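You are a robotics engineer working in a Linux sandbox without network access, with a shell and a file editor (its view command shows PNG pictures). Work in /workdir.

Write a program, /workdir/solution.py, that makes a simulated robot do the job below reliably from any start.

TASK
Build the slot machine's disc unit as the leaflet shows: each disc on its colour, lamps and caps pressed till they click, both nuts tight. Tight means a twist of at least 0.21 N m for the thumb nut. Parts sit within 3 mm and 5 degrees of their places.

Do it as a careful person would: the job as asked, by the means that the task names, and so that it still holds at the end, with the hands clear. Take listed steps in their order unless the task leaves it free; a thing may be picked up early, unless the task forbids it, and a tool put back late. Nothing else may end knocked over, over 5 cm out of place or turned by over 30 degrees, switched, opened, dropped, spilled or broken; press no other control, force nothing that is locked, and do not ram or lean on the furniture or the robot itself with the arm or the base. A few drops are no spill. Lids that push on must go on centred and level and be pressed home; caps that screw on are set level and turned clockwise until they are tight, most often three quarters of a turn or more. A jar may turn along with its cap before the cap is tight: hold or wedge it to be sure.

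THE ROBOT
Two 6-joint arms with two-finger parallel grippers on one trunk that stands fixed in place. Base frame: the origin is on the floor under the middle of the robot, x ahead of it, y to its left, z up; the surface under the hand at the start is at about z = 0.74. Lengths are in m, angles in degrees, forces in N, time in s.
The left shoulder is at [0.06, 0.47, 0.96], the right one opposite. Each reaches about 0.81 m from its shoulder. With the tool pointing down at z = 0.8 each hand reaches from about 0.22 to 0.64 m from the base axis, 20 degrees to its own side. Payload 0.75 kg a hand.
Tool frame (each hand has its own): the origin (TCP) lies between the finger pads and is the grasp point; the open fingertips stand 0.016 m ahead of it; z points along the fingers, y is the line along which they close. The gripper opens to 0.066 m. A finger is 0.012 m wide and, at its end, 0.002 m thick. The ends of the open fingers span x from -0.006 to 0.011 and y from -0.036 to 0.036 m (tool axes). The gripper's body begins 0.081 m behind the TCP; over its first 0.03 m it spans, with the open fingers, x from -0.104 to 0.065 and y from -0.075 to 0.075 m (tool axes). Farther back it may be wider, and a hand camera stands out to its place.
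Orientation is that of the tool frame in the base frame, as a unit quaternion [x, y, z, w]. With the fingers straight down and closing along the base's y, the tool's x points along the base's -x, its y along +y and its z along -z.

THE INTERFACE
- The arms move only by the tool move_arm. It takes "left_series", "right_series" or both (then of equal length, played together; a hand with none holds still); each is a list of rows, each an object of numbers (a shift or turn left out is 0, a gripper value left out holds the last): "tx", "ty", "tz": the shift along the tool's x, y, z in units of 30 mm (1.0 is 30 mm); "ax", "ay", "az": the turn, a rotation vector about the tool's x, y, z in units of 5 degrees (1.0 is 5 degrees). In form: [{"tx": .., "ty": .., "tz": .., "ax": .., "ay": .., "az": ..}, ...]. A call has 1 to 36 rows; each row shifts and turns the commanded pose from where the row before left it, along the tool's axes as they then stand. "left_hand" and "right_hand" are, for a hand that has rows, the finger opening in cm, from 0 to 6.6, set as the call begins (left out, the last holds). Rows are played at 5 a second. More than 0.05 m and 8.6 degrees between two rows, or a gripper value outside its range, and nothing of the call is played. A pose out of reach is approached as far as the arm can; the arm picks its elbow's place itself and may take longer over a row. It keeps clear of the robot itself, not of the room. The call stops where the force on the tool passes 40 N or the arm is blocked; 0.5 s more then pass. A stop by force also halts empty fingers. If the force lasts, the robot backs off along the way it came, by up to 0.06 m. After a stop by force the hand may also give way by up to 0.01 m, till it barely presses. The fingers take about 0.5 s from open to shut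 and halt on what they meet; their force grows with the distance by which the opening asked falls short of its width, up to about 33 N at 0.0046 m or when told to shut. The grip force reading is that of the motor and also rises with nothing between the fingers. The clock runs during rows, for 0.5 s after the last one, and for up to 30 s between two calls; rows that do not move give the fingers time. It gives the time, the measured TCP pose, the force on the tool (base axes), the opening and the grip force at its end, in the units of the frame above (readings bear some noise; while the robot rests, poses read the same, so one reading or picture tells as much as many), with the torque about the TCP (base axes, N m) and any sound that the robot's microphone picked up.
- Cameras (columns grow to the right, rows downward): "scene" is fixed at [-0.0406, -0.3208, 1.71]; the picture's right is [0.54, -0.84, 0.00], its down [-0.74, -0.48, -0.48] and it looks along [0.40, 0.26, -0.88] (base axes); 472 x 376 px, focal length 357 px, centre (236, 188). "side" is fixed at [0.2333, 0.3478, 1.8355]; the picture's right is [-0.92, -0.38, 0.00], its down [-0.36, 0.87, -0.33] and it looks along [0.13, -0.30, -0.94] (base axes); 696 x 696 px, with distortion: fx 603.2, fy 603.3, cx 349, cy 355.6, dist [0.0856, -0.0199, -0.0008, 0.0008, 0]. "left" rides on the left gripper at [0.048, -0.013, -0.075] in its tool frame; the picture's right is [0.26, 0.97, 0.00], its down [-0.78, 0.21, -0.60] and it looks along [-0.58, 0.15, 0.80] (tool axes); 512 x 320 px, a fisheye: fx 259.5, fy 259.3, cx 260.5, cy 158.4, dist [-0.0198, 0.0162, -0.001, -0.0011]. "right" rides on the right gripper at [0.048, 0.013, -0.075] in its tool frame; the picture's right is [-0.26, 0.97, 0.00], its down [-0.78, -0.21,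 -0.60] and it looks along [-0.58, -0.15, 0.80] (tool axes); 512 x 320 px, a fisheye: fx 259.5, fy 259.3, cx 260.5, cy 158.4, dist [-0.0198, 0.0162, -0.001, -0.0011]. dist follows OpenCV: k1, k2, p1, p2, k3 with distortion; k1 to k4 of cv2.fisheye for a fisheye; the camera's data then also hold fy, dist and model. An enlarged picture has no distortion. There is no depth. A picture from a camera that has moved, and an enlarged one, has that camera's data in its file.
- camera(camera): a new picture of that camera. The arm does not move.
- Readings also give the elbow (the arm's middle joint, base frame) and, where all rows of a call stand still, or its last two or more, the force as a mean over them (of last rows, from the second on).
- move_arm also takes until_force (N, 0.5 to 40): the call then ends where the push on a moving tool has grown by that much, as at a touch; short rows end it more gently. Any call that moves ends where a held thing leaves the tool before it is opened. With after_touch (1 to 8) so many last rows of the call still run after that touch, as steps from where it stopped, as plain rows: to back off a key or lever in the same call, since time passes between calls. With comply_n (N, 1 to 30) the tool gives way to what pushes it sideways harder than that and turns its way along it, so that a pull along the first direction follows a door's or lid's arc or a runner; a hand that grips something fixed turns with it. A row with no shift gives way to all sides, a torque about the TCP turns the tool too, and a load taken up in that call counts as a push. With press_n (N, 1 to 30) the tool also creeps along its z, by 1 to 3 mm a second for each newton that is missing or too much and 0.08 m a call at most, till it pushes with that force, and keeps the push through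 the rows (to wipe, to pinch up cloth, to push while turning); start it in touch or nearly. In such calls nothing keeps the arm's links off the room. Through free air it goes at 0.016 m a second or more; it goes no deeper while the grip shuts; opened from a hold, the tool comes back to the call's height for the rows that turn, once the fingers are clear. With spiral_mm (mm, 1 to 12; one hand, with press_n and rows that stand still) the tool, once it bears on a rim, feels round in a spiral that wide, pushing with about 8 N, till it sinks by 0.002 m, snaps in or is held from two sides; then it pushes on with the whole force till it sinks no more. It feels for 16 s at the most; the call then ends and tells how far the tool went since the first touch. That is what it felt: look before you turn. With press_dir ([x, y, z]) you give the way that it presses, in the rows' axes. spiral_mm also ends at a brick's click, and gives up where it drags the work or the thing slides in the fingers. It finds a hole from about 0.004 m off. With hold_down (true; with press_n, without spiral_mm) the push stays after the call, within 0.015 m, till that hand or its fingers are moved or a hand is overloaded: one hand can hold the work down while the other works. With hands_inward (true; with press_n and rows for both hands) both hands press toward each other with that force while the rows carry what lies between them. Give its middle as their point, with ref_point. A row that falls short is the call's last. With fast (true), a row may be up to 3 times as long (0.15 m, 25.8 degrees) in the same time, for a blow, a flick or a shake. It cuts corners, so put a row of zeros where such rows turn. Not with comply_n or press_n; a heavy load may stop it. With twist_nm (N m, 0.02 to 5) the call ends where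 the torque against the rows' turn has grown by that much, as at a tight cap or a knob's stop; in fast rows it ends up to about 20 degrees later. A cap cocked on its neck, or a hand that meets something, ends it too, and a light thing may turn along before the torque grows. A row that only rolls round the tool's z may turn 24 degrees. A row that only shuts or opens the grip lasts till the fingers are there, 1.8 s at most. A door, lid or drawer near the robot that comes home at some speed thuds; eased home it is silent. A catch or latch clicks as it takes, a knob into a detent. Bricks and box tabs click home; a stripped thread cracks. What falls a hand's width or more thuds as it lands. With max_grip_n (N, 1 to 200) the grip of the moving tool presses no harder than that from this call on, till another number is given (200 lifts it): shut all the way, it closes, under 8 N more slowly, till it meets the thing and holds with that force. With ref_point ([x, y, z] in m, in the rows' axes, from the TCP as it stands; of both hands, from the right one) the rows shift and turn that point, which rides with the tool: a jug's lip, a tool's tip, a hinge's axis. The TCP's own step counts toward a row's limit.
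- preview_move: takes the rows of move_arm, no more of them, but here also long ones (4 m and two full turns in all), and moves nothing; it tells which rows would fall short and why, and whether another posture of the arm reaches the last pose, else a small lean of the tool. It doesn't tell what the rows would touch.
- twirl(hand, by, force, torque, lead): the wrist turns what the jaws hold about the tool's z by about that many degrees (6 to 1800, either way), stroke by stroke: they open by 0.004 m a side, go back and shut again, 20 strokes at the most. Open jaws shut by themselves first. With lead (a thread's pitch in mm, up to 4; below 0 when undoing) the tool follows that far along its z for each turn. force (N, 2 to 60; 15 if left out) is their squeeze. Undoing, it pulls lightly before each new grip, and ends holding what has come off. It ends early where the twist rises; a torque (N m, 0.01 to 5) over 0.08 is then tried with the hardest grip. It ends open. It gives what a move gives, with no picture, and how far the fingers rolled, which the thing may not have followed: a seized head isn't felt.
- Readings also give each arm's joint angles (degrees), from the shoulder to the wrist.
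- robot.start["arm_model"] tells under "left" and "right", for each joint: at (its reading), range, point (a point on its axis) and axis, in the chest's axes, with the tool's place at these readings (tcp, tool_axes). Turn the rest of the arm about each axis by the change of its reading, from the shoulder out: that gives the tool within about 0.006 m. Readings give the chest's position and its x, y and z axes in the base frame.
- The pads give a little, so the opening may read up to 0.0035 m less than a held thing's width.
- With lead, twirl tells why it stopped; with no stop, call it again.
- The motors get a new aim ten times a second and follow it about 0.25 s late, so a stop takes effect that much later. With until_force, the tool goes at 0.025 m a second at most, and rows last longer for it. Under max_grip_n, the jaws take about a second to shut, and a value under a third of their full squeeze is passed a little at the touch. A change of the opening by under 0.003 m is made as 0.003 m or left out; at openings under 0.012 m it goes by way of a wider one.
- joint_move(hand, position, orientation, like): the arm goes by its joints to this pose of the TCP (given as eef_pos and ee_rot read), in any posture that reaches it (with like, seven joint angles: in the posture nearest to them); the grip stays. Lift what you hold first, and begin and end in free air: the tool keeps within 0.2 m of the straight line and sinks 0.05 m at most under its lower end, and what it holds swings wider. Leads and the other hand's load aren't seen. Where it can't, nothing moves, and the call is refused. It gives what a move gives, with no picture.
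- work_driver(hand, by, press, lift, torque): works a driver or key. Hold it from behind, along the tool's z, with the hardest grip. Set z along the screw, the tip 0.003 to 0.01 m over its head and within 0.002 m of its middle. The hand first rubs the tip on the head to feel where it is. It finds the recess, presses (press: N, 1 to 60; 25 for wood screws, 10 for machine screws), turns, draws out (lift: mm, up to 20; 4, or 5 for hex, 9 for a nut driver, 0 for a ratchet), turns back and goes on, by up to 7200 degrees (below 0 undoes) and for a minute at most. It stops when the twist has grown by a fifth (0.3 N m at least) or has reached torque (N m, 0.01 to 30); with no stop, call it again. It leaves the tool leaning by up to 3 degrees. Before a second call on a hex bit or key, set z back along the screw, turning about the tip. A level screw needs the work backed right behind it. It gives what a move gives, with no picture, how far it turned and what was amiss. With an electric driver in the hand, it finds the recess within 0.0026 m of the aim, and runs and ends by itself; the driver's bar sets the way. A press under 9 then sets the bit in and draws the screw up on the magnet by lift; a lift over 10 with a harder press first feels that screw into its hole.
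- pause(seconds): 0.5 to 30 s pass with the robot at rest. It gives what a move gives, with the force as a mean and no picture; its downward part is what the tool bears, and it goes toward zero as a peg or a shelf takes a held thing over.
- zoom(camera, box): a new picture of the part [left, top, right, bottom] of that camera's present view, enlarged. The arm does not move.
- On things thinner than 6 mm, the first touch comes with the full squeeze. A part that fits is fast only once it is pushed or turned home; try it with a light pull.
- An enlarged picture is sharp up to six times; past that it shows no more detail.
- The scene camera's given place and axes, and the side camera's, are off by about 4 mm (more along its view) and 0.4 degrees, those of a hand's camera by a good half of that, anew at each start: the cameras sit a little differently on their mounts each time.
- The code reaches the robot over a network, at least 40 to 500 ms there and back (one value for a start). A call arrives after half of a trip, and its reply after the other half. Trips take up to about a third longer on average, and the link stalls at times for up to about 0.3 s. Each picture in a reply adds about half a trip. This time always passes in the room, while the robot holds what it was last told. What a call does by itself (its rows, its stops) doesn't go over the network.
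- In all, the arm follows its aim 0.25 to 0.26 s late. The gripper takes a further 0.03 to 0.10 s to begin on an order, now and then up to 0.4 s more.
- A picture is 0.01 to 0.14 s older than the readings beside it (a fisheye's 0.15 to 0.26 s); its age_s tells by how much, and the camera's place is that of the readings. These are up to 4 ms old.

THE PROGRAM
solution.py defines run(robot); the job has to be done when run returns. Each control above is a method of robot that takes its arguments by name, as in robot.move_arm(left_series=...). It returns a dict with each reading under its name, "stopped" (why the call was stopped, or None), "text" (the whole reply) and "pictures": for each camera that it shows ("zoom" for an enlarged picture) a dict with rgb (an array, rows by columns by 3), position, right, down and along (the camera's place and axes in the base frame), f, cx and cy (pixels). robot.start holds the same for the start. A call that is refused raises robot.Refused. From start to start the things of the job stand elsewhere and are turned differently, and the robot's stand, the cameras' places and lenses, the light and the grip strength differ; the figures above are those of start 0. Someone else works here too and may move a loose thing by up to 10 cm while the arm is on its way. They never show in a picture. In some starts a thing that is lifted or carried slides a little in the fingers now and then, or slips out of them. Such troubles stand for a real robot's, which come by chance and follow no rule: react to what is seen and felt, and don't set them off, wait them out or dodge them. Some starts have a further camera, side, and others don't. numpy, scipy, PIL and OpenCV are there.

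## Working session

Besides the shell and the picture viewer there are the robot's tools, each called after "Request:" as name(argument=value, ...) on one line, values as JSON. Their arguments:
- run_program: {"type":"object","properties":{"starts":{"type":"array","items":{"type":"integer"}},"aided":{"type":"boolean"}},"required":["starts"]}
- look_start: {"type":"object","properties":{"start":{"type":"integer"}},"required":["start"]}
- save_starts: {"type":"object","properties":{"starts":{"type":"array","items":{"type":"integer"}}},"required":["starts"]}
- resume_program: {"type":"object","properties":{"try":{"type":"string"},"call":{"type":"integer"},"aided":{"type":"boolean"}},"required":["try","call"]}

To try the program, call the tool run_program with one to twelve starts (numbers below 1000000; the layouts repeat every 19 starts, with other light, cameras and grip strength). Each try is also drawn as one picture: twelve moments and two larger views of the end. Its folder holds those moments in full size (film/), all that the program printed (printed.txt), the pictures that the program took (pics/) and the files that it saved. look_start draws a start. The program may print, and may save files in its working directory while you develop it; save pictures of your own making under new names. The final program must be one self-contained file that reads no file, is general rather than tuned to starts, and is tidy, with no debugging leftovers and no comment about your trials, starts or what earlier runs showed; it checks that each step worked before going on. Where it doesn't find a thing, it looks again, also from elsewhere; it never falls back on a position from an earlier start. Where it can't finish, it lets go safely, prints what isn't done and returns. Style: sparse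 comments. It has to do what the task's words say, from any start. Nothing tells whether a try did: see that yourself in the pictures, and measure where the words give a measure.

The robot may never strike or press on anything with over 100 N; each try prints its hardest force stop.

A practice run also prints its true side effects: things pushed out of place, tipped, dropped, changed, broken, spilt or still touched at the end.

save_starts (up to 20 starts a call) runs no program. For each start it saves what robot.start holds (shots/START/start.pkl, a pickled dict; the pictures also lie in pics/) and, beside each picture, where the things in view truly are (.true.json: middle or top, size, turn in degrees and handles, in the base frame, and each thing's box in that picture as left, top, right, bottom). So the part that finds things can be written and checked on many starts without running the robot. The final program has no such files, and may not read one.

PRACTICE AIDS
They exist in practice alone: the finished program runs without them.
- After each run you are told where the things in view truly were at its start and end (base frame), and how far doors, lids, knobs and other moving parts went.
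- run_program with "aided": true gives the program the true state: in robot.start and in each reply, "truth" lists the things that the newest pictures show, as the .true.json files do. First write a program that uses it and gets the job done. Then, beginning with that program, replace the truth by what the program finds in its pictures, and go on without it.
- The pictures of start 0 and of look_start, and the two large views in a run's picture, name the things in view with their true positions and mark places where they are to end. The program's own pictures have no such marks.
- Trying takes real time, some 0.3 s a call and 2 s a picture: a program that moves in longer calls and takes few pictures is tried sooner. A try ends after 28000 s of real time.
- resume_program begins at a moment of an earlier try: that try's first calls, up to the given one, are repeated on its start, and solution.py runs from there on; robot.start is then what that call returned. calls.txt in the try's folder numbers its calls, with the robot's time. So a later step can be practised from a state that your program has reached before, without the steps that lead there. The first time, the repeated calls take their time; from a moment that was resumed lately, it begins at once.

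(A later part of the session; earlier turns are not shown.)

```bash
cd /workdir; grep -v "fit" runs/010_start4/log.txt | cut -c1-200 | sed 's/  */ /g'; grep fit runs/010_start4/log.txt | awk '{printf "%s %s %s %s; ",$5,$6,$7,$8}'; echo; grep -E "ODD|press|approach" runs/010_start17/log.txt | cut -c1-130| sed 's/  */ /g'
```

```text
#27 t36 approach 1 True [ 0.2 0.2 -0.1]
#30 t41 hard 0.0135 31.2
#30 t41 held [ 0.8 -0.6 20.7] [ 0.3 0.1 -57.3]
#41 t53 approach 3 True [-0.4 -0.1 -0.5]
#42 t53 above [110.3 -31.7 11.9] [0.3 0.1] F [1.3 0.4 3.8] M [-4. 6. 7.] lag [ 0.3 -0.5 -0. -0.1 -0.2 0.2] w 13.5
#43 t54 in [109.8 -31.7 6.3] [0.3 0.1] F [2.3 1.3 2.5] M [-1. 8. 3.] lag [ 0.3 -0.6 0.1 -0.1 -0.3 0.1] w 13.5
#44 t55 down [109.5 -31.3 4.2] [0.3 0. ] F [-1.2 -1. 10.7] M [-14. 25. 3.] lag [ 0.3 -0. 0.3 -0. -0.9 0. ] w 13.5
#45 t55 seen [109.7 -31.5 4. ] [ 0.4 -0.1] F [-1.2 -1. 10.7] M [-14. 25. 3.] lag [ 0.3 -0. 0.3 -0. -0.9 0. ] w 13.5
#46 t57 press 8 [109.7 -31.5 4. ] [ 0.4 -0.1] F [ 0.2 -1.2 9.6] M [-15. 23. 7.] lag [ 0.3 -0. 0.3 -0. -0.9 0. ] w 13.5
#47 t60 press 15 [109.6 -31.3 3.7] [ 0.4 -0.2] F [-2.3 -1.8 16. ] M [-17. 27. 5.] lag [ 0.3 -0. 0.3 0. -0.8 -0. ] w 13.5
#48 t60 ODD move_arm {'heard': 'snap'}
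#48 t62 press 22 [109. -29.4 -1.4] [ 0.7 -0.6] F [-6.3 -6.6 23.9] M [-30. 32. 3.] lag [ 0.3 -0.5 0.1 0.2 0.3 0.1] w 13.8
#49 t65 press 29 [109. -29.3 -1.5] [ 0.7 -0.7] F [-8.8 -6.7 30.8] M [-59. 53. -4.] lag [ 0.3 -0.5 0. 0.3 0.5 0. ] w 13.8
#51 t66 relaxed [109.9 -30.8 1.3] [-0.9 1. ] F [-2.6 -2.9 0.7] M [13. -1. 4.] lag [-0. -1.3 -0.3 -0. -0.3 -0. ] w 13.8
#54 t69 left [109.8 -31.4 2.3] [-0.1 0.1] F [-1.1 -1.2 -3.5] M [ 0. -12. -4.] lag [ 0. -2.1 -1. -0.1 0.1 -0.1] w 26.7
#59 t76 approach 1 True [-0.6 -0.5 -0.1]
#62 t80 hard 0.0138 32.2
#62 t80 held [ 5.8 0.4 22.3] [-14.3 0. -55.5]
#70 t90 approach 2 True [-0. -0. 0.2]
#71 t90 above [ 0.1 -31.8 12.2] [0. 0.2] F [1.4 0.7 1.1] M [-9. 1. 8.] lag [ 0.3 -0.4 -0.4 -0. 0.2 -0. ] w 13.8
#72 t91 in [ 0.6 -32.4 4.8] [-0.3 0.3] F [-1.2 -3.8 1.8] M [ 6. -1. -6.] lag [ 0.2 -0.6 -0.2 0.1 -0.1 -0.2] w 13.8
#73 t92 down [ 0.3 -31.8 4.2] [-0.1 0.2] F [-6.2 -7.4 8.4] M [-11. 12. -6.] lag [ 0.2 -0.1 -0.1 -0. -0.6 0. ] w 13.8
#74 t92 seen [ 0.3 -32.3 4.2] [-0. 0.1] F [-6.2 -7.4 8.4] M [-11. 12. -6.] lag [ 0.2 -0.1 -0.1 -0. -0.6 0. ] w 13.8
#75 t94 press 8 [ -0.1 -31.8 4.1] [ 0.1 -0. ] F [-6.8 -9.1 10. ] M [ 2. 6. -7.] lag [ 0.3 -0.1 -0.1 -0. -0.4 0. ] w 13.8
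#76 t94 ODD move_arm {'heard': 'snap'}
#76 t97 press 15 [ -0. -31.6 2.6] [ 0. -0.1] F [ -9.4 -11.1 15.2] M [-7. 8. -2.] lag [ 0.2 -0.3 -0. 0.1 -0.4 -0. ] w 13.8
#77 t100 press 22 [ -1.5 -30.1 -0.8] [ 0.3 -0.6] F [-10.4 -12.4 23.4] M [-28. 31. -4.] lag [ 0.2 -0.7 -0. 0.5 0.5 -0.1] w 13.8
#78 t100 ODD move_arm {'stopped': 'stopped in row 6 (right hand): the force on the tool passed its limit at 40 N (the readings are from after the stop); the commanded pose is now the measured one', 's
#78 t101 press 29 [ -1.4 -30.1 -0.8] [ 0.3 -0.6] F [1.3 1.1 4.1] M [-9. 4. 0.] lag [ 0.2 -0.7 -0.1 0.5 0.5 -0.1] w 13.8
#80 t102 relaxed [ -0.2 -31.1 1.7] [-0.9 1.2] F [2.6 4.8 0.6] M [ 3. -3. 5.] lag [-0. -1.4 -0.5 -0.1 -0.1 -0.1] w 13.8
#83 t105 left [ 0.1 -32.1 2.2] [-0.2 0.2] F [ 0.2 0.9 -3.5] M [10. -2. -7.] lag [-0. -1.9 -1.7 -0. 0.4 -0.5] w 26.7
#92 t118 approach 2 True [ 0.2 -1.1 0.7]
#95 t123 hard 0.0222 31.9
#95 t123 held [11.8 0. 34.1] [-19.6 -0.1 -53.8]
#103 t133 approach 2 True [-0.2 -0.1 -0.6]
#104 t133 above [ 0.7 3.5 52.5] [-0.3 0.2] F [ 1. -2.3 2. ] M [ 2. 14. 5.] lag [ 0.1 -0.6 -0.3 0.3 -0.2 0.2] w 22.2
#113 t140 approach 3 True [0. 0.4 0.5]
#114 t140 above [-0.5 2.8 53.5] [-0.1 -0. ] F [ 1.1 -2. 2.6] M [ 2. 9. -3.] lag [ 0.1 -0.2 -0.9 0.2 0.2 0. ] w 22.2
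#115 t141 in [-0. 3.2 48. ] [-0.2 -0.1] F [ 0.4 -2.2 2.5] M [ 6. 8. -9.] lag [ 0.1 -0.2 -0.9 0.2 0.3 -0.1] w 22.2
#116 t142 down [-0.1 3.4 37.2] [-0.1 -0. ] F [ 0.7 -0.7 2.4] M [ 4. 9. -7.] lag [ 0.1 -0.6 -0.3 0.2 -0.1 -0.1] w 22.2
#117 t143 down [-0.2 3.5 27.4] [-0.2 0. ] F [ 0.9 -0.8 2.5] M [ 3. 8. -9.] lag [ 0.1 -0.4 -0.5 0.3 0.1 -0.2] w 22.2
#118 t144 down [-0. 3.3 15.7] [-0.1 -0. ] F [ 2.1 -3.6 1.2] M [ 3. 3. -9.] lag [ 0.1 -0.6 -0.4 0.2 0.1 -0.1] w 22.2
#119 t144 down [ 0.1 3.9 11.5] [-0.1 -0.2] F [-0.7 0.2 6. ] M [17. 18. -2.] lag [ 0.1 -0.2 -0.3 0.1 -0.4 -0.1] w 21.9
#120 t144 seen [-0.1 3.2 11.1] [-0. 0.] F [-0.7 0.2 6. ] M [17. 18. -2.] lag [ 0.1 -0.2 -0.3 0.1 -0.4 -0.1] w 21.9
#123 t148 left [-0.1 3.1 11.4] [-0. -0.1] F [-2.1 1.7 -2.9] M [-6. -7. 9.] lag [-0.1 -2.2 -1.1 -0. 0.1 0.5] w 36.0
#129 t158 approach 1 True [ 0.3 -0.3 0.2]
#132 t163 hard 0.0156 32.0
#132 t163 held [ 6.2 -0.2 19.6] [-14.3 -0.1 -55.5]
#140 t172 approach 2 True [-0.3 -0.3 -0.2]
#141 t172 above [ 0.2 2.3 51.7] [0.5 0.1] F [1.8 0.9 2.4] M [-11. 3. 8.] lag [ 0.2 -0.4 -0.5 -0. 0.1 0.1] w 15.6
#142 t174 in [-0. 2.4 45.7] [0.5 0.1] F [1.6 1.4 3.1] M [-9. 5. 5.] lag [ 0.2 -0.5 -0.3 -0. -0. 0. ] w 15.6
#143 t174 down [-0.8 3. 41.9] [ 0.8 -0. ] F [ 5.5 5.1 10.1] M [-15. 24. -10.] lag [ 0.2 -0.2 -0.2 -0.1 -0.1 0.1] w 15.6
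#144 t174 seen [-0.9 3.1 42.7] [0.5 0. ] F [ 5.5 5.1 10.1] M [-15. 24. -10.] lag [ 0.2 -0.2 -0.2 -0.1 -0.1 0.1] w 15.6
#145 t177 press 8 [-0.9 3.1 42.7] [0.5 0. ] F [4.4 4.4 9.3] M [-14. 25. -8.] lag [ 0.2 -0.2 -0.2 -0.1 -0.1 0.1] w 15.6
#146 t177 ODD move_arm {'heard': 'snap'}
#146 t180 press 15 [-1.1 3.6 41.5] [ 0.4 -0.2] F [-3.4 -2.9 15.2] M [-25. 24. -2.] lag [ 0.2 -0.3 -0.3 0.2 0.1 0. ] w 15.6
#147 t182 press 22 [-2.1 5.2 39.3] [ 0.9 -0.7] F [ -9.7 -10. 23.5] M [-37. 37. -1.] lag [ 0.2 -0.2 -1. 0.3 1.5 0. ] w 15.6
#148 t185 press 29 [-2.5 5.6 39. ] [ 1.1 -0.9] F [-10.6 -11.3 31.4] M [-57. 58. -3.] lag [ 0.2 -0. -1.4 0.4 2. 0.1] w 15.6
#150 t186 relaxed [-1.5 5.3 39.6] [0.1 0.6] F [0.1 0.8 3.3] M [ 8. 0. -1.] lag [-0.1 -1.4 -0.5 0. -0.2 0. ] w 15.6
#153 t189 left [-0.7 4.1 40.8] [-0.5 -1.3] F [ 1. 3.4 -2.8] M [-3. -6. -3.] lag [-0.1 -2.2 -1.3 -0.1 0.1 -0.2] w 28.5
fingers 1.00 n101 s2.5; fingers 0.96 n88 s0.8; chassis 0.94 n490 s0.6; chassis 0.95 n731 s0.9; fingers 0.95 n95 s1.8; fingers 1.00 n91 s1.8; chassis 0.97 n504 s1.8; chassis 0.97 n785 s1.8; lamp 0.99 n96 s1.3; lamp 0.97 n102 s2.1; lamp 0.86 n50 s0.7; chassis 0.98 n172 s0.9; lamp 0.96 n54 s0.3; chassis 0.99 n152 s3.8; lamp 0.95 n53 s0.4; chassis 1.00 n159 s1.9; lamp 0.90 n53 s4.4; chassis 0.98 n152 s3.0; lamp 1.00 n68 s1.4; chassis 0.96 n286 s2.1; lamp 1.00 n106 s1.2; lamp 0.93 n99 s5.7; lamp 0.90 n57 s1.5; chassis 0.97 n194 s2.0; lamp 0.92 n57 s0.7; chassis 0.82 n123 s1.4; lamp 0.89 n55 s0.5; chassis 0.80 n109 s3.4; lamp 0.91 n60 s4.6; chassis 0.83 n111 s2.9; lamp 0.99 n73 s1.2; chassis 0.98 n305 s1.4; disc 0.96 n486 s0.7; disc 0.86 n428 s4.1; disc 0.84 n344 s1.6; chassis 0.98 n274 s3.5; disc 0.83 n343 s0.6; chassis 0.98 n214 s6.3; disc 0.84 n349 s0.7; chassis 0.97 n226 s2.7; disc 0.88 n338 s0.8; chassis 0.95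 n143 s4.1; disc 0.95 n418 s0.4; chassis 0.96 n237 s3.9; cap 0.96 n121 s0.8; cap 0.95 n123 s2.0; cap 0.84 n65 s0.7; chassis 0.98 n44 s1.7; cap 0.88 n69 s0.6; chassis 1.00 n19 s2.2; cap 0.85 n68 s1.2; chassis nothing 5 ; cap 0.77 n40 s1.5; chassis nothing 5 ; cap 0.96 n73 s1.9; chassis 0.99 n85 s3.9; 
#31 t45 approach 1 True [-0.6 -0.2 -0.7]
#42 t59 approach 2 True [0. 0. 0.1]
#47 t64 press 8 [109.7 -31.3 3.5] [0.4 0.1] F [-0.1 -1.1 10.9] M [-4. 1. 8.] lag [ 0.2 0.2 -0.1 -0.1 -0.5 0.4] w 13.8
#48 t64 ODD move_arm {'heard': 'snap'}
#48 t67 press 15 [110.1 -31.3 2.3] [0.4 0.1] F [-4.4 -6.2 17. ] M [-29. 18. 6.] lag [ 0.3 0.1 -0.2 -0.1 -0.3 0.5] w 13.8
#49 t70 press 22 [108.7 -29.9 -1. ] [ 0.7 -0.1] F [-5.9 -9. 22.9] M [-23. -13. 2.] lag [ 0.3 -0.3 -0.2 -0.1 0.5 0.5] w 13.8
#50 t72 press 29 [108.6 -29.7 -1.4] [ 0.7 -0.3] F [-12.3 -15.7 31.8] M [-29. -31. -14.] lag [ 0.3 -0.4 -0.2 0.1 0.5 0. ] w 13
#60 t84 approach 1 True [-0.1 1.1 0.7]
#71 t100 approach 2 True [ 0.1 -0.5 -0.2]
#76 t105 press 8 [ -0.2 -31.6 3.5] [ 0.1 -0. ] F [ -5.7 -10.8 9.2] M [-15. 13. 5.] lag [ 0.1 0.1 -0.6 0.1 -0.1 0.3] w 13
#77 t105 ODD move_arm {'heard': 'snap'}
#77 t108 press 15 [ -0.4 -31.5 2.1] [ 0.1 -0.1] F [ -5.8 -10.8 15.9] M [-23. 15. 4.] lag [ 0. -0.2 -0.3 0.2 -0.1 0.1] w 1
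#78 t110 press 22 [ -2.5 -29.2 -2.7] [ 0.5 -0.5] F [ -9.5 -16.8 22.3] M [-35. 18. 8.] lag [ 0.1 -0.8 -0.2 0.5 1. 0.1] w 1
#79 t110 ODD move_arm {'stopped': 'stopped in row 6 (right hand): the force on the tool passed its limit at 40 N (the readings are
#79 t112 press 29 [ -2.2 -29.6 -2.4] [ 0.3 -0.6] F [-2.3 -3.9 2.7] M [14. 5. 5.] lag [ 0. -0.8 -0.1 0.7 0.7 0. ] w 13.8
#90 t128 approach 1 True [ 0.3 -0.1 0.5]
#101 t143 approach 2 True [-0.1 -0.1 -0.6]
#109 t150 approach 2 True [ 0.5 0.3 -0.2]
#127 t170 approach 2 True [0.7 0.8 0.6]
#138 t185 approach 2 True [-0.3 0.2 -0.2]
#143 t190 press 8 [-0.1 2.9 42.3] [ 0.2 -0.1] F [ 0.4 -0.4 10.6] M [-19. 15. 12.] lag [ 0.2 -0.1 -0.1 -0. -0.3 0.5] w 16.1
#144 t193 press 15 [-0.4 3.2 42. ] [ 0.3 -0.2] F [-1.7 -3.6 16.5] M [-32. 26. 4.] lag [ 0.2 -0.2 -0.1 0. -0.2 0.4] w 16.1
#145 t193 ODD move_arm {'heard': 'snap'}
#145 t196 press 22 [-2.7 5.8 37.6] [ 1. -0.7] F [-4.4 -7.2 22. ] M [-52. 27. 2.] lag [ 0.2 -0.5 -0.4 0.4 1.3 0.2] w 15.0
#146 t198 press 29 [-3. 6.2 37.4] [ 1.1 -1. ] F [ -8.7 -12.8 31.3] M [-67. 42. 14.] lag [ 0.2 -0.5 -0.6 0.6 1.6 0. ] w 15.
```

```bash
cd /workdir && grep -v "fit" runs/010_start9/log.txt | sed -n '/bar grip/,$p' | cut -c1-200 | sed 's/  */ /g'; grep fit runs/010_start9/log.txt | awk '{printf "%s %s %s; ",$5,$6,$7}'
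```

```text
#109 t174 bar grip 0.0359 0.0359 6.9 6.5
#110 t176 bar grip 0.0354 0.0354 22.4 22.2
#113 t180 over [-184.2 -31.8 65.5] [-0.1 -0.1] F [-3.6 1.7 1.6] M [-16. -18. 6.] lag [ 0.2 -0.2 -0.6 -0. 0.2 0.2] w 35.4
#113 t180 over [185.9 -33.6 65.5] [0. 0.1] F [1.1 0.5 1.9] M [-20. 22. 6.] lag [-0.2 -0.4 -0.1 0.2 -0.4 0.1] w 35.4
#121 t194 approach 2 True [-0.2 -0.3 0.2] [-0.9 0. -1.1]
#123 t194 above [-184.8 -31.8 49.4] [ 0.2 -0.1] F [ 0.2 -2.3 2.3] M [10. 7. 11.] lag [ 0.3 -0.3 -0.4 0.1 0.2 0.1] w 35.4
#123 t194 above [185.4 -32. 48.1] [ 0.2 -0.2] F [2.5 1.6 1.7] M [-25. 1. -8.] lag [ 0.1 -0.4 -0.4 -0.1 0.3 0.1] w 35.4
#124 t197 in [-184.9 -31.9 42. ] [0.1 0. ] F [-2.1 0.6 1.4] M [-11. -10. -1.] lag [ 0.2 -0.3 -0.5 0.2 0.2 -0.1] w 35.4
#124 t197 in [185.7 -32.5 41.5] [ 0.2 -0.1] F [3.2 0.9 0.6] M [-15. 25. -8.] lag [ 0.2 -0.3 -0.5 -0.3 0.4 0.1] w 35.4
#125 t199 down [-184.9 -32. 34.6] [0.1 0.1] F [-1.4 0.5 3. ] M [-19. 16. 3.] lag [ 0.2 -0.2 -0.4 0.3 0.1 -0.1] w 35.4
#125 t199 down [185.4 -32.3 34.9] [ 0.2 -0.2] F [1.4 1.1 4.7] M [-21. 12. -12.] lag [ 0.1 -0.2 -0.4 -0.1 0. 0. ] w 35.4
#126 t201 down [-185.8 -31.5 28.6] [ 0.1 -0.1] F [-2.3 1.7 6.4] M [9. 4. 9.] lag [ 0.1 0.1 -0.5 0.2 -0. -0.2] w 35.4
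#126 t201 down [184.9 -31.9 28.9] [ 0.3 -0.3] F [0.7 0.6 8.5] M [-18. 33. -12.] lag [ 0.1 0.1 -0.3 -0.1 -0. 0.2] w 35.4
#128 t201 seated [-185.7 -31.6 28.9] [-0. -0.5] F [-2.3 1.7 6.4] M [9. 4. 9.] lag [ 0.1 0.1 -0.5 0.2 -0. -0.2] w 35.4
#128 t201 seated [184.8 -32.3 29.1] [ 0. -0.2] F [0.7 0.6 8.5] M [-18. 33. -12.] lag [ 0.1 0.1 -0.3 -0.1 -0. 0.2] w 35.4
#131 t206 left [ -0.7 -31.7 28.9] [ 0.1 -0. ] F [ 2.3 -1.3 -3.2] M [-8. 0. 1.] lag [ 0. -2.1 -0.8 0.1 0.2 0.1] w 48.4
#133 t208 left [ -0.3 -31.9 28.9] [-0.2 0.2] F [ 0.1 0.5 -4.4] M [ 3. -2. -6.] lag [-0.1 -1.9 -1. 0. -0.3 -0.2] w 48.4
#142 t227 approach 2 True [ 0.1 -0. 0.4]
#145 t233 hard 0.0268 22.7
#145 t233 held [-2.8 -0.1 17.4] [ 0.5 -0.1 -57.3]
#153 t243 approach 2 True [ 0. -0.4 -0.3]
#154 t243 above [185.8 -31.7 47.5] [-0.3 0. ] F [2.1 0.5 1.9] M [-8. 3. 12.] lag [ 0.1 -0.4 -0.1 0.4 -0.1 0.2] w 26.8
#163 t255 approach 3 True [ 0.5 -0.1 -0.1]
#164 t255 above [184.8 -30.3 49.2] [ 0.1 -0.4] F [0.1 1.1 2.4] M [-11. 2. 6.] lag [ 0.2 -0.4 -0.1 0.2 0. 0.2] w 26.8
#173 t266 approach 3 True [-0.2 0.3 -0.6]
#174 t266 above [184.9 -31.8 48. ] [-0.1 0.2] F [0.4 0.6 1.6] M [-8. 1. 1.] lag [ 0.1 -0.5 -0.1 0.1 -0.1 -0.1] w 26.8
#175 t268 in [185.2 -31.6 42.5] [-0.1 0.2] F [1.7 0.8 3.1] M [-5. 5. -7.] lag [ 0.2 -0.5 -0.1 0.1 -0.1 -0. ] w 26.8
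#176 t269 down [185.1 -31.4 42.4] [-0.1 0.2] F [ 0.1 -0.3 8.9] M [-12. 18. -2.] lag [ 0.2 -0.1 0.1 0.1 -0.6 -0. ] w 26.8
#177 t269 seen [185.1 -31.5 42.5] [-0.2 0.2] F [ 0.1 -0.3 8.9] M [-12. 18. -2.] lag [ 0.2 -0.1 0.1 0.1 -0.6 -0. ] w 26.8
#178 t275 stroke 150 [185.2 -31.9 40.9] [ 0.2 -0.4] F [-0.1 -1.8 2.1] M [ 18. -20. 10.] lag [ 0. -0.3 0. 0.1 0.6 -129.3] w 26.8
#181 t278 open [185.3 -31.7 42.3] [-0.3 0.1] F [-0.2 0.1 -0.9] M [10. -1. 0.] lag [-0.1 -1.1 -0.7 -0. 0.1 -0. ] w 38.0
#184 t286 approach 1 True [ 0.3 -0.5 0.8]
#187 t298 stroke 149 [185.4 -31. 41.5] [-0.3 -0.3] F [-1.4 -2.3 2.8] M [ -3. -14. 9.] lag [ 0.2 -0.5 -0.3 0.2 0.3 -295.4] w 27.3
#190 t301 open [185.1 -31. 41.1] [-0. 0.] F [-1.5 -2.2 -1.8] M [ 9. -3. -1.] lag [-0.1 -1.1 -0.7 0.1 -0. -0.2] w 38.2
#196 t312 approach 2 True [ 0.6 -0. 0.1]
#199 t325 stroke 150 [184.2 -31.2 39.9] [0. 0.1] F [ 0. -0.6 3.8] M [-5. 15. 7.] lag [ 0. -0.5 -0.2 0.1 0.3 -296.1] w 27.3
#202 t328 open [185.1 -31.5 40.2] [-0.1 0.1] F [-1.9 0. -0.3] M [ 7. -2. -2.] lag [-0.1 -1.1 -0.6 -0.1 0. 0. ] w 38.2
#205 t336 approach 1 True [-0.1 -0.5 0.3]
#208 t349 stroke 150 [184.9 -31.2 39.1] [-0. 0.1] F [2.7 1.4 8.4] M [-15. 11. 11.] lag [ 0.2 -0.6 -0.2 0.2 0.2 -296. ] w 26.8
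#211 t352 open [185. -31.4 39. ] [-0. 0.1] F [-2. -0.8 -0.2] M [ 7. -5. -3.] lag [-0.1 -1. -0.7 0.1 0.1 -0. ] w 37.7
#214 t360 approach 1 True [-0.1 0.2 -0.2]
#217 t370 stroke 149 [184.6 -31.7 37.8] [-0.1 0.2] F [-3.7 -4.5 3.8] M [ 7. -9. 10.] lag [ 0.2 -0.6 -0.2 0.1 0.2 -295.8] w 27.0
#220 t373 open [185. -31.4 38.1] [-0.1 0.2] F [-0.9 -1.6 -0.3] M [10. -4. -2.] lag [-0.1 -1.1 -0.5 0. -0. -0. ] w 38.2
#223 t381 approach 1 True [0.1 0.2 0.4]
#226 t394 stroke 150 [185. -31.3 37. ] [-0. 0.2] F [-0.9 -1.6 3.1] M [12. -4. 12.] lag [ 0.2 -0.6 -0.2 0.1 0.2 -296.5] w 27.3
#229 t398 open [185. -31.4 37.1] [-0.2 0.1] F [-1.5 -0.4 -0.7] M [ 3. 1. -7.] lag [-0.1 -1.1 -0.5 0. -0.1 0. ] w 38.2
#232 t405 approach 1 True [-0.2 -0.3 0.3]
#235 t418 stroke 150 [184.4 -31.2 35.9] [-0.2 0.3] F [ 0.3 -0.9 5.5] M [ 4. -7. 16.] lag [ 0.2 -0.8 -0. 0.1 -0.1 -296.1] w 27.3
#238 t421 open [184.3 -30.3 36. ] [-0.1 0. ] F [-1.2 -0.3 -0.8] M [-4. -5. 6.] lag [-0.2 -1.1 -0.4 -0.2 -0.3 0. ] w 38.2
#241 t429 approach 1 True [ 0.1 0.2 -0.3]
#244 t440 stroke 150 [180.9 -31.5 35.3] [ 0.4 -0.3] F [0.5 0.8 0.6] M [-4. 2. 25.] lag [ -0.2 -0.7 -0.2 0.3 0.7 -295.8] w 26.8
#247 t442 open [185. -31.4 35.5] [0.2 0.2] F [-0.6 -1.2 -0.9] M [ 2. -5. 5.] lag [-0.2 -1.1 -0.5 -0. -0. -0.1] w 37.7
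#250 t450 approach 1 True [ 0. 0.3 -0.3]
#253 t455 ODD move_arm {'stopped': 'stopped in row 22 (right hand): the held thing left the tool; the commanded pose is now the measured one', 'stopped in row 22 (right hand)': 'the held thing left th
#253 t464 stroke 150 [169.1 -33.6 37.1] [ 2.1 -1. ] F [1.5 2.3 0.1] M [-3. 13. 2.] lag [ -1.1 -0.7 0.5 -0.3 1.9 -296.5] w 0.0
#255 t468 tight 152.9 [169. -34.2 37.1] [ 2.2 -0.9] F [1.1 1.2 0. ] M [-1. 7. 3.] lag [ -1.1 -0.7 0.4 -0.4 2. -299.2] w 0.0
#256 t469 tight 155.6 [168.5 -34.1 36.6] [ 2.4 -1. ] F [ 4.3 3.7 -0.4] M [-9. 4. 9.] lag [ -1.1 -0.7 0.3 -0.4 2.2 -301.9] w 0.0
#257 t471 tight 158.8 [168.7 -33.5 36.4] [ 2.4 -1.2] F [5.6 3.5 0.3] M [-6. 10. 6.] lag [ -1.1 -0.7 0.3 -0.3 2.4 -305.1] w 0.0
#258 t472 tight 161.4 [168.7 -33.8 36.6] [ 2.3 -0.9] F [-1.4 -2.1 -0.3] M [ 4. -8. 14.] lag [ -1.1 -0.8 0.4 -0.5 2.1 -307.8] w 0.0
#259 t474 tight 164.8 [168.7 -33.5 36.9] [ 2.3 -1. ] F [-2.4 -2.5 -1. ] M [12. -4. 10.] lag [ -1.1 -0.8 0.5 -0.4 2.1 -311.1] w 0.0
#260 t475 tight 167.9 [168.8 -33.1 37.2] [ 2.3 -1. ] F [-3.1 -2.2 -0.3] M [12. -8. 9.] lag [ -1.1 -0.7 0.5 -0.4 2. -314.2] w 0.0
#262 t479 tight 170.7 [168.7 -32.9 37.4] [ 2.4 -1.1] F [-1.8 -3. 0. ] M [ 2. -8. 17.] lag [ -1.1 -0.7 0.4 -0.4 2.2 -317. ] w 0.0
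#263 t480 tight 173.5 [168.6 -32.7 37.7] [ 2.4 -1.1] F [-1.3 -2.7 -1.5] M [-2. -4. 14.] lag [ -1. -0.7 0.6 -0.4 2. -319.8] w 0.0
#264 t482 tight 174.6 [168.3 -32.6 37.6] [ 2.8 -0.6] F [-1.1 -0.8 -1.4] M [-7. 0. 11.] lag [ -0.7 -0.8 0.7 -1.2 2. -320.9] w 0.0
#265 t482 ODD move_arm {'right hand out of reach, approached as far as the arm can': 'row 1 (row 1: joint 6 at its end (1 is at the shoulder); short by 0.002 m and 4.0 degrees)'}
#265 t483 tight 174.6 [168.3 -32.6 37.6] [ 2.8 -0.6] F [-1.3 -1. -0.5] M [-7. 3. 13.] lag [ -0.7 -0.8 0.7 -1.2 2. -320.9] w 0.0
#266 t484 tight 175.2 [168.3 -32.5 37.7] [ 3.2 -0.3] F [-1.7 -1.8 0. ] M [ 2. -5. 7.] lag [ -0.5 -0.7 0.5 -1.7 2.2 -321.5] w 0.0
#267 t486 tight 175.1 [168.2 -32.6 37.7] [3.5 0.2] F [-2.1 -1.7 -0.2] M [ 5. -15. 8.] lag [ -0.3 -0.8 0.7 -2.5 2. -321.4] w 0.0
#271 t491 left [168.2 -32.5 37.7] [3.5 0.2] F [-0.4 -0.5 -3.4] M [ 5. -5. 5.] lag [-0.1 -1.8 -1.5 -0.4 0.5 0.5] w 40.0
fingers 1.00 n103; fingers 1.00 n81; chassis 0.92 n443; chassis 0.96 n771; fingers 0.97 n99; fingers 0.99 n83; chassis 0.96 n508; chassis 0.96 n802; spacer 0.98 n173; spacer 0.98 n184; spacer 0.97 n120; chassis 1.00 n105; spacer 0.96 n118; chassis 1.00 n90; spacer 0.91 n86; chassis 0.80 n99; spacer 0.93 n107; chassis 0.95 n138; spacer 0.98 n170; spacer 0.98 n185; spacer 0.98 n91; bar 0.92 n73; spacer 1.00 n140; spacer 1.00 n155; spacer 0.95 n138; chassis 0.94 n181; spacer 0.99 n143; chassis 0.99 n145; spacer 0.96 n97; chassis 0.81 n103; spacer 0.97 n106; chassis 0.93 n187; bar 1.00 n274; bar 0.94 n255; bar 0.90 n202; bar 0.93 n212; bar 0.97 n220; chassis 0.98 n252; bar 0.94 n207; chassis 0.96 n232; bar 0.97 n217; chassis 0.95 n250; bar 0.88 n197; chassis 0.98 n244; bar 0.93 n198; chassis 0.92 n273; bar 0.94 n191; chassis 0.93 n273; bar 0.90 n192; chassis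 0.96 n341; bar 0.94 n226; chassis 0.97 n314; nut 1.00 n137; nut 1.00 n138; nut 0.90 n114; chassis 1.00 n54; nut 0.94 n120; chassis 1.00 n53; nut 0.94 n119; chassis 1.00 n52; nut 0.95 n122; chassis 1.00 n53; nut 0.95 n123; chassis 1.00 n52; nut 0.97 n126; chassis 1.00 n42; nut 1.00 n131; chassis 1.00 n46; nut 1.00 n127; chassis 1.00 n43; nut 1.00 n131; chassis 1.00 n44; nut 0.99 n128; chassis 1.00 n23; nut 1.00 n128; chassis 1.00 n24; nut 0.99 n129; chassis 0.95 n21; nut 1.00 n129; chassis 1.00 n32; nut 0.10 n10; chassis 0.15 n20; 
```

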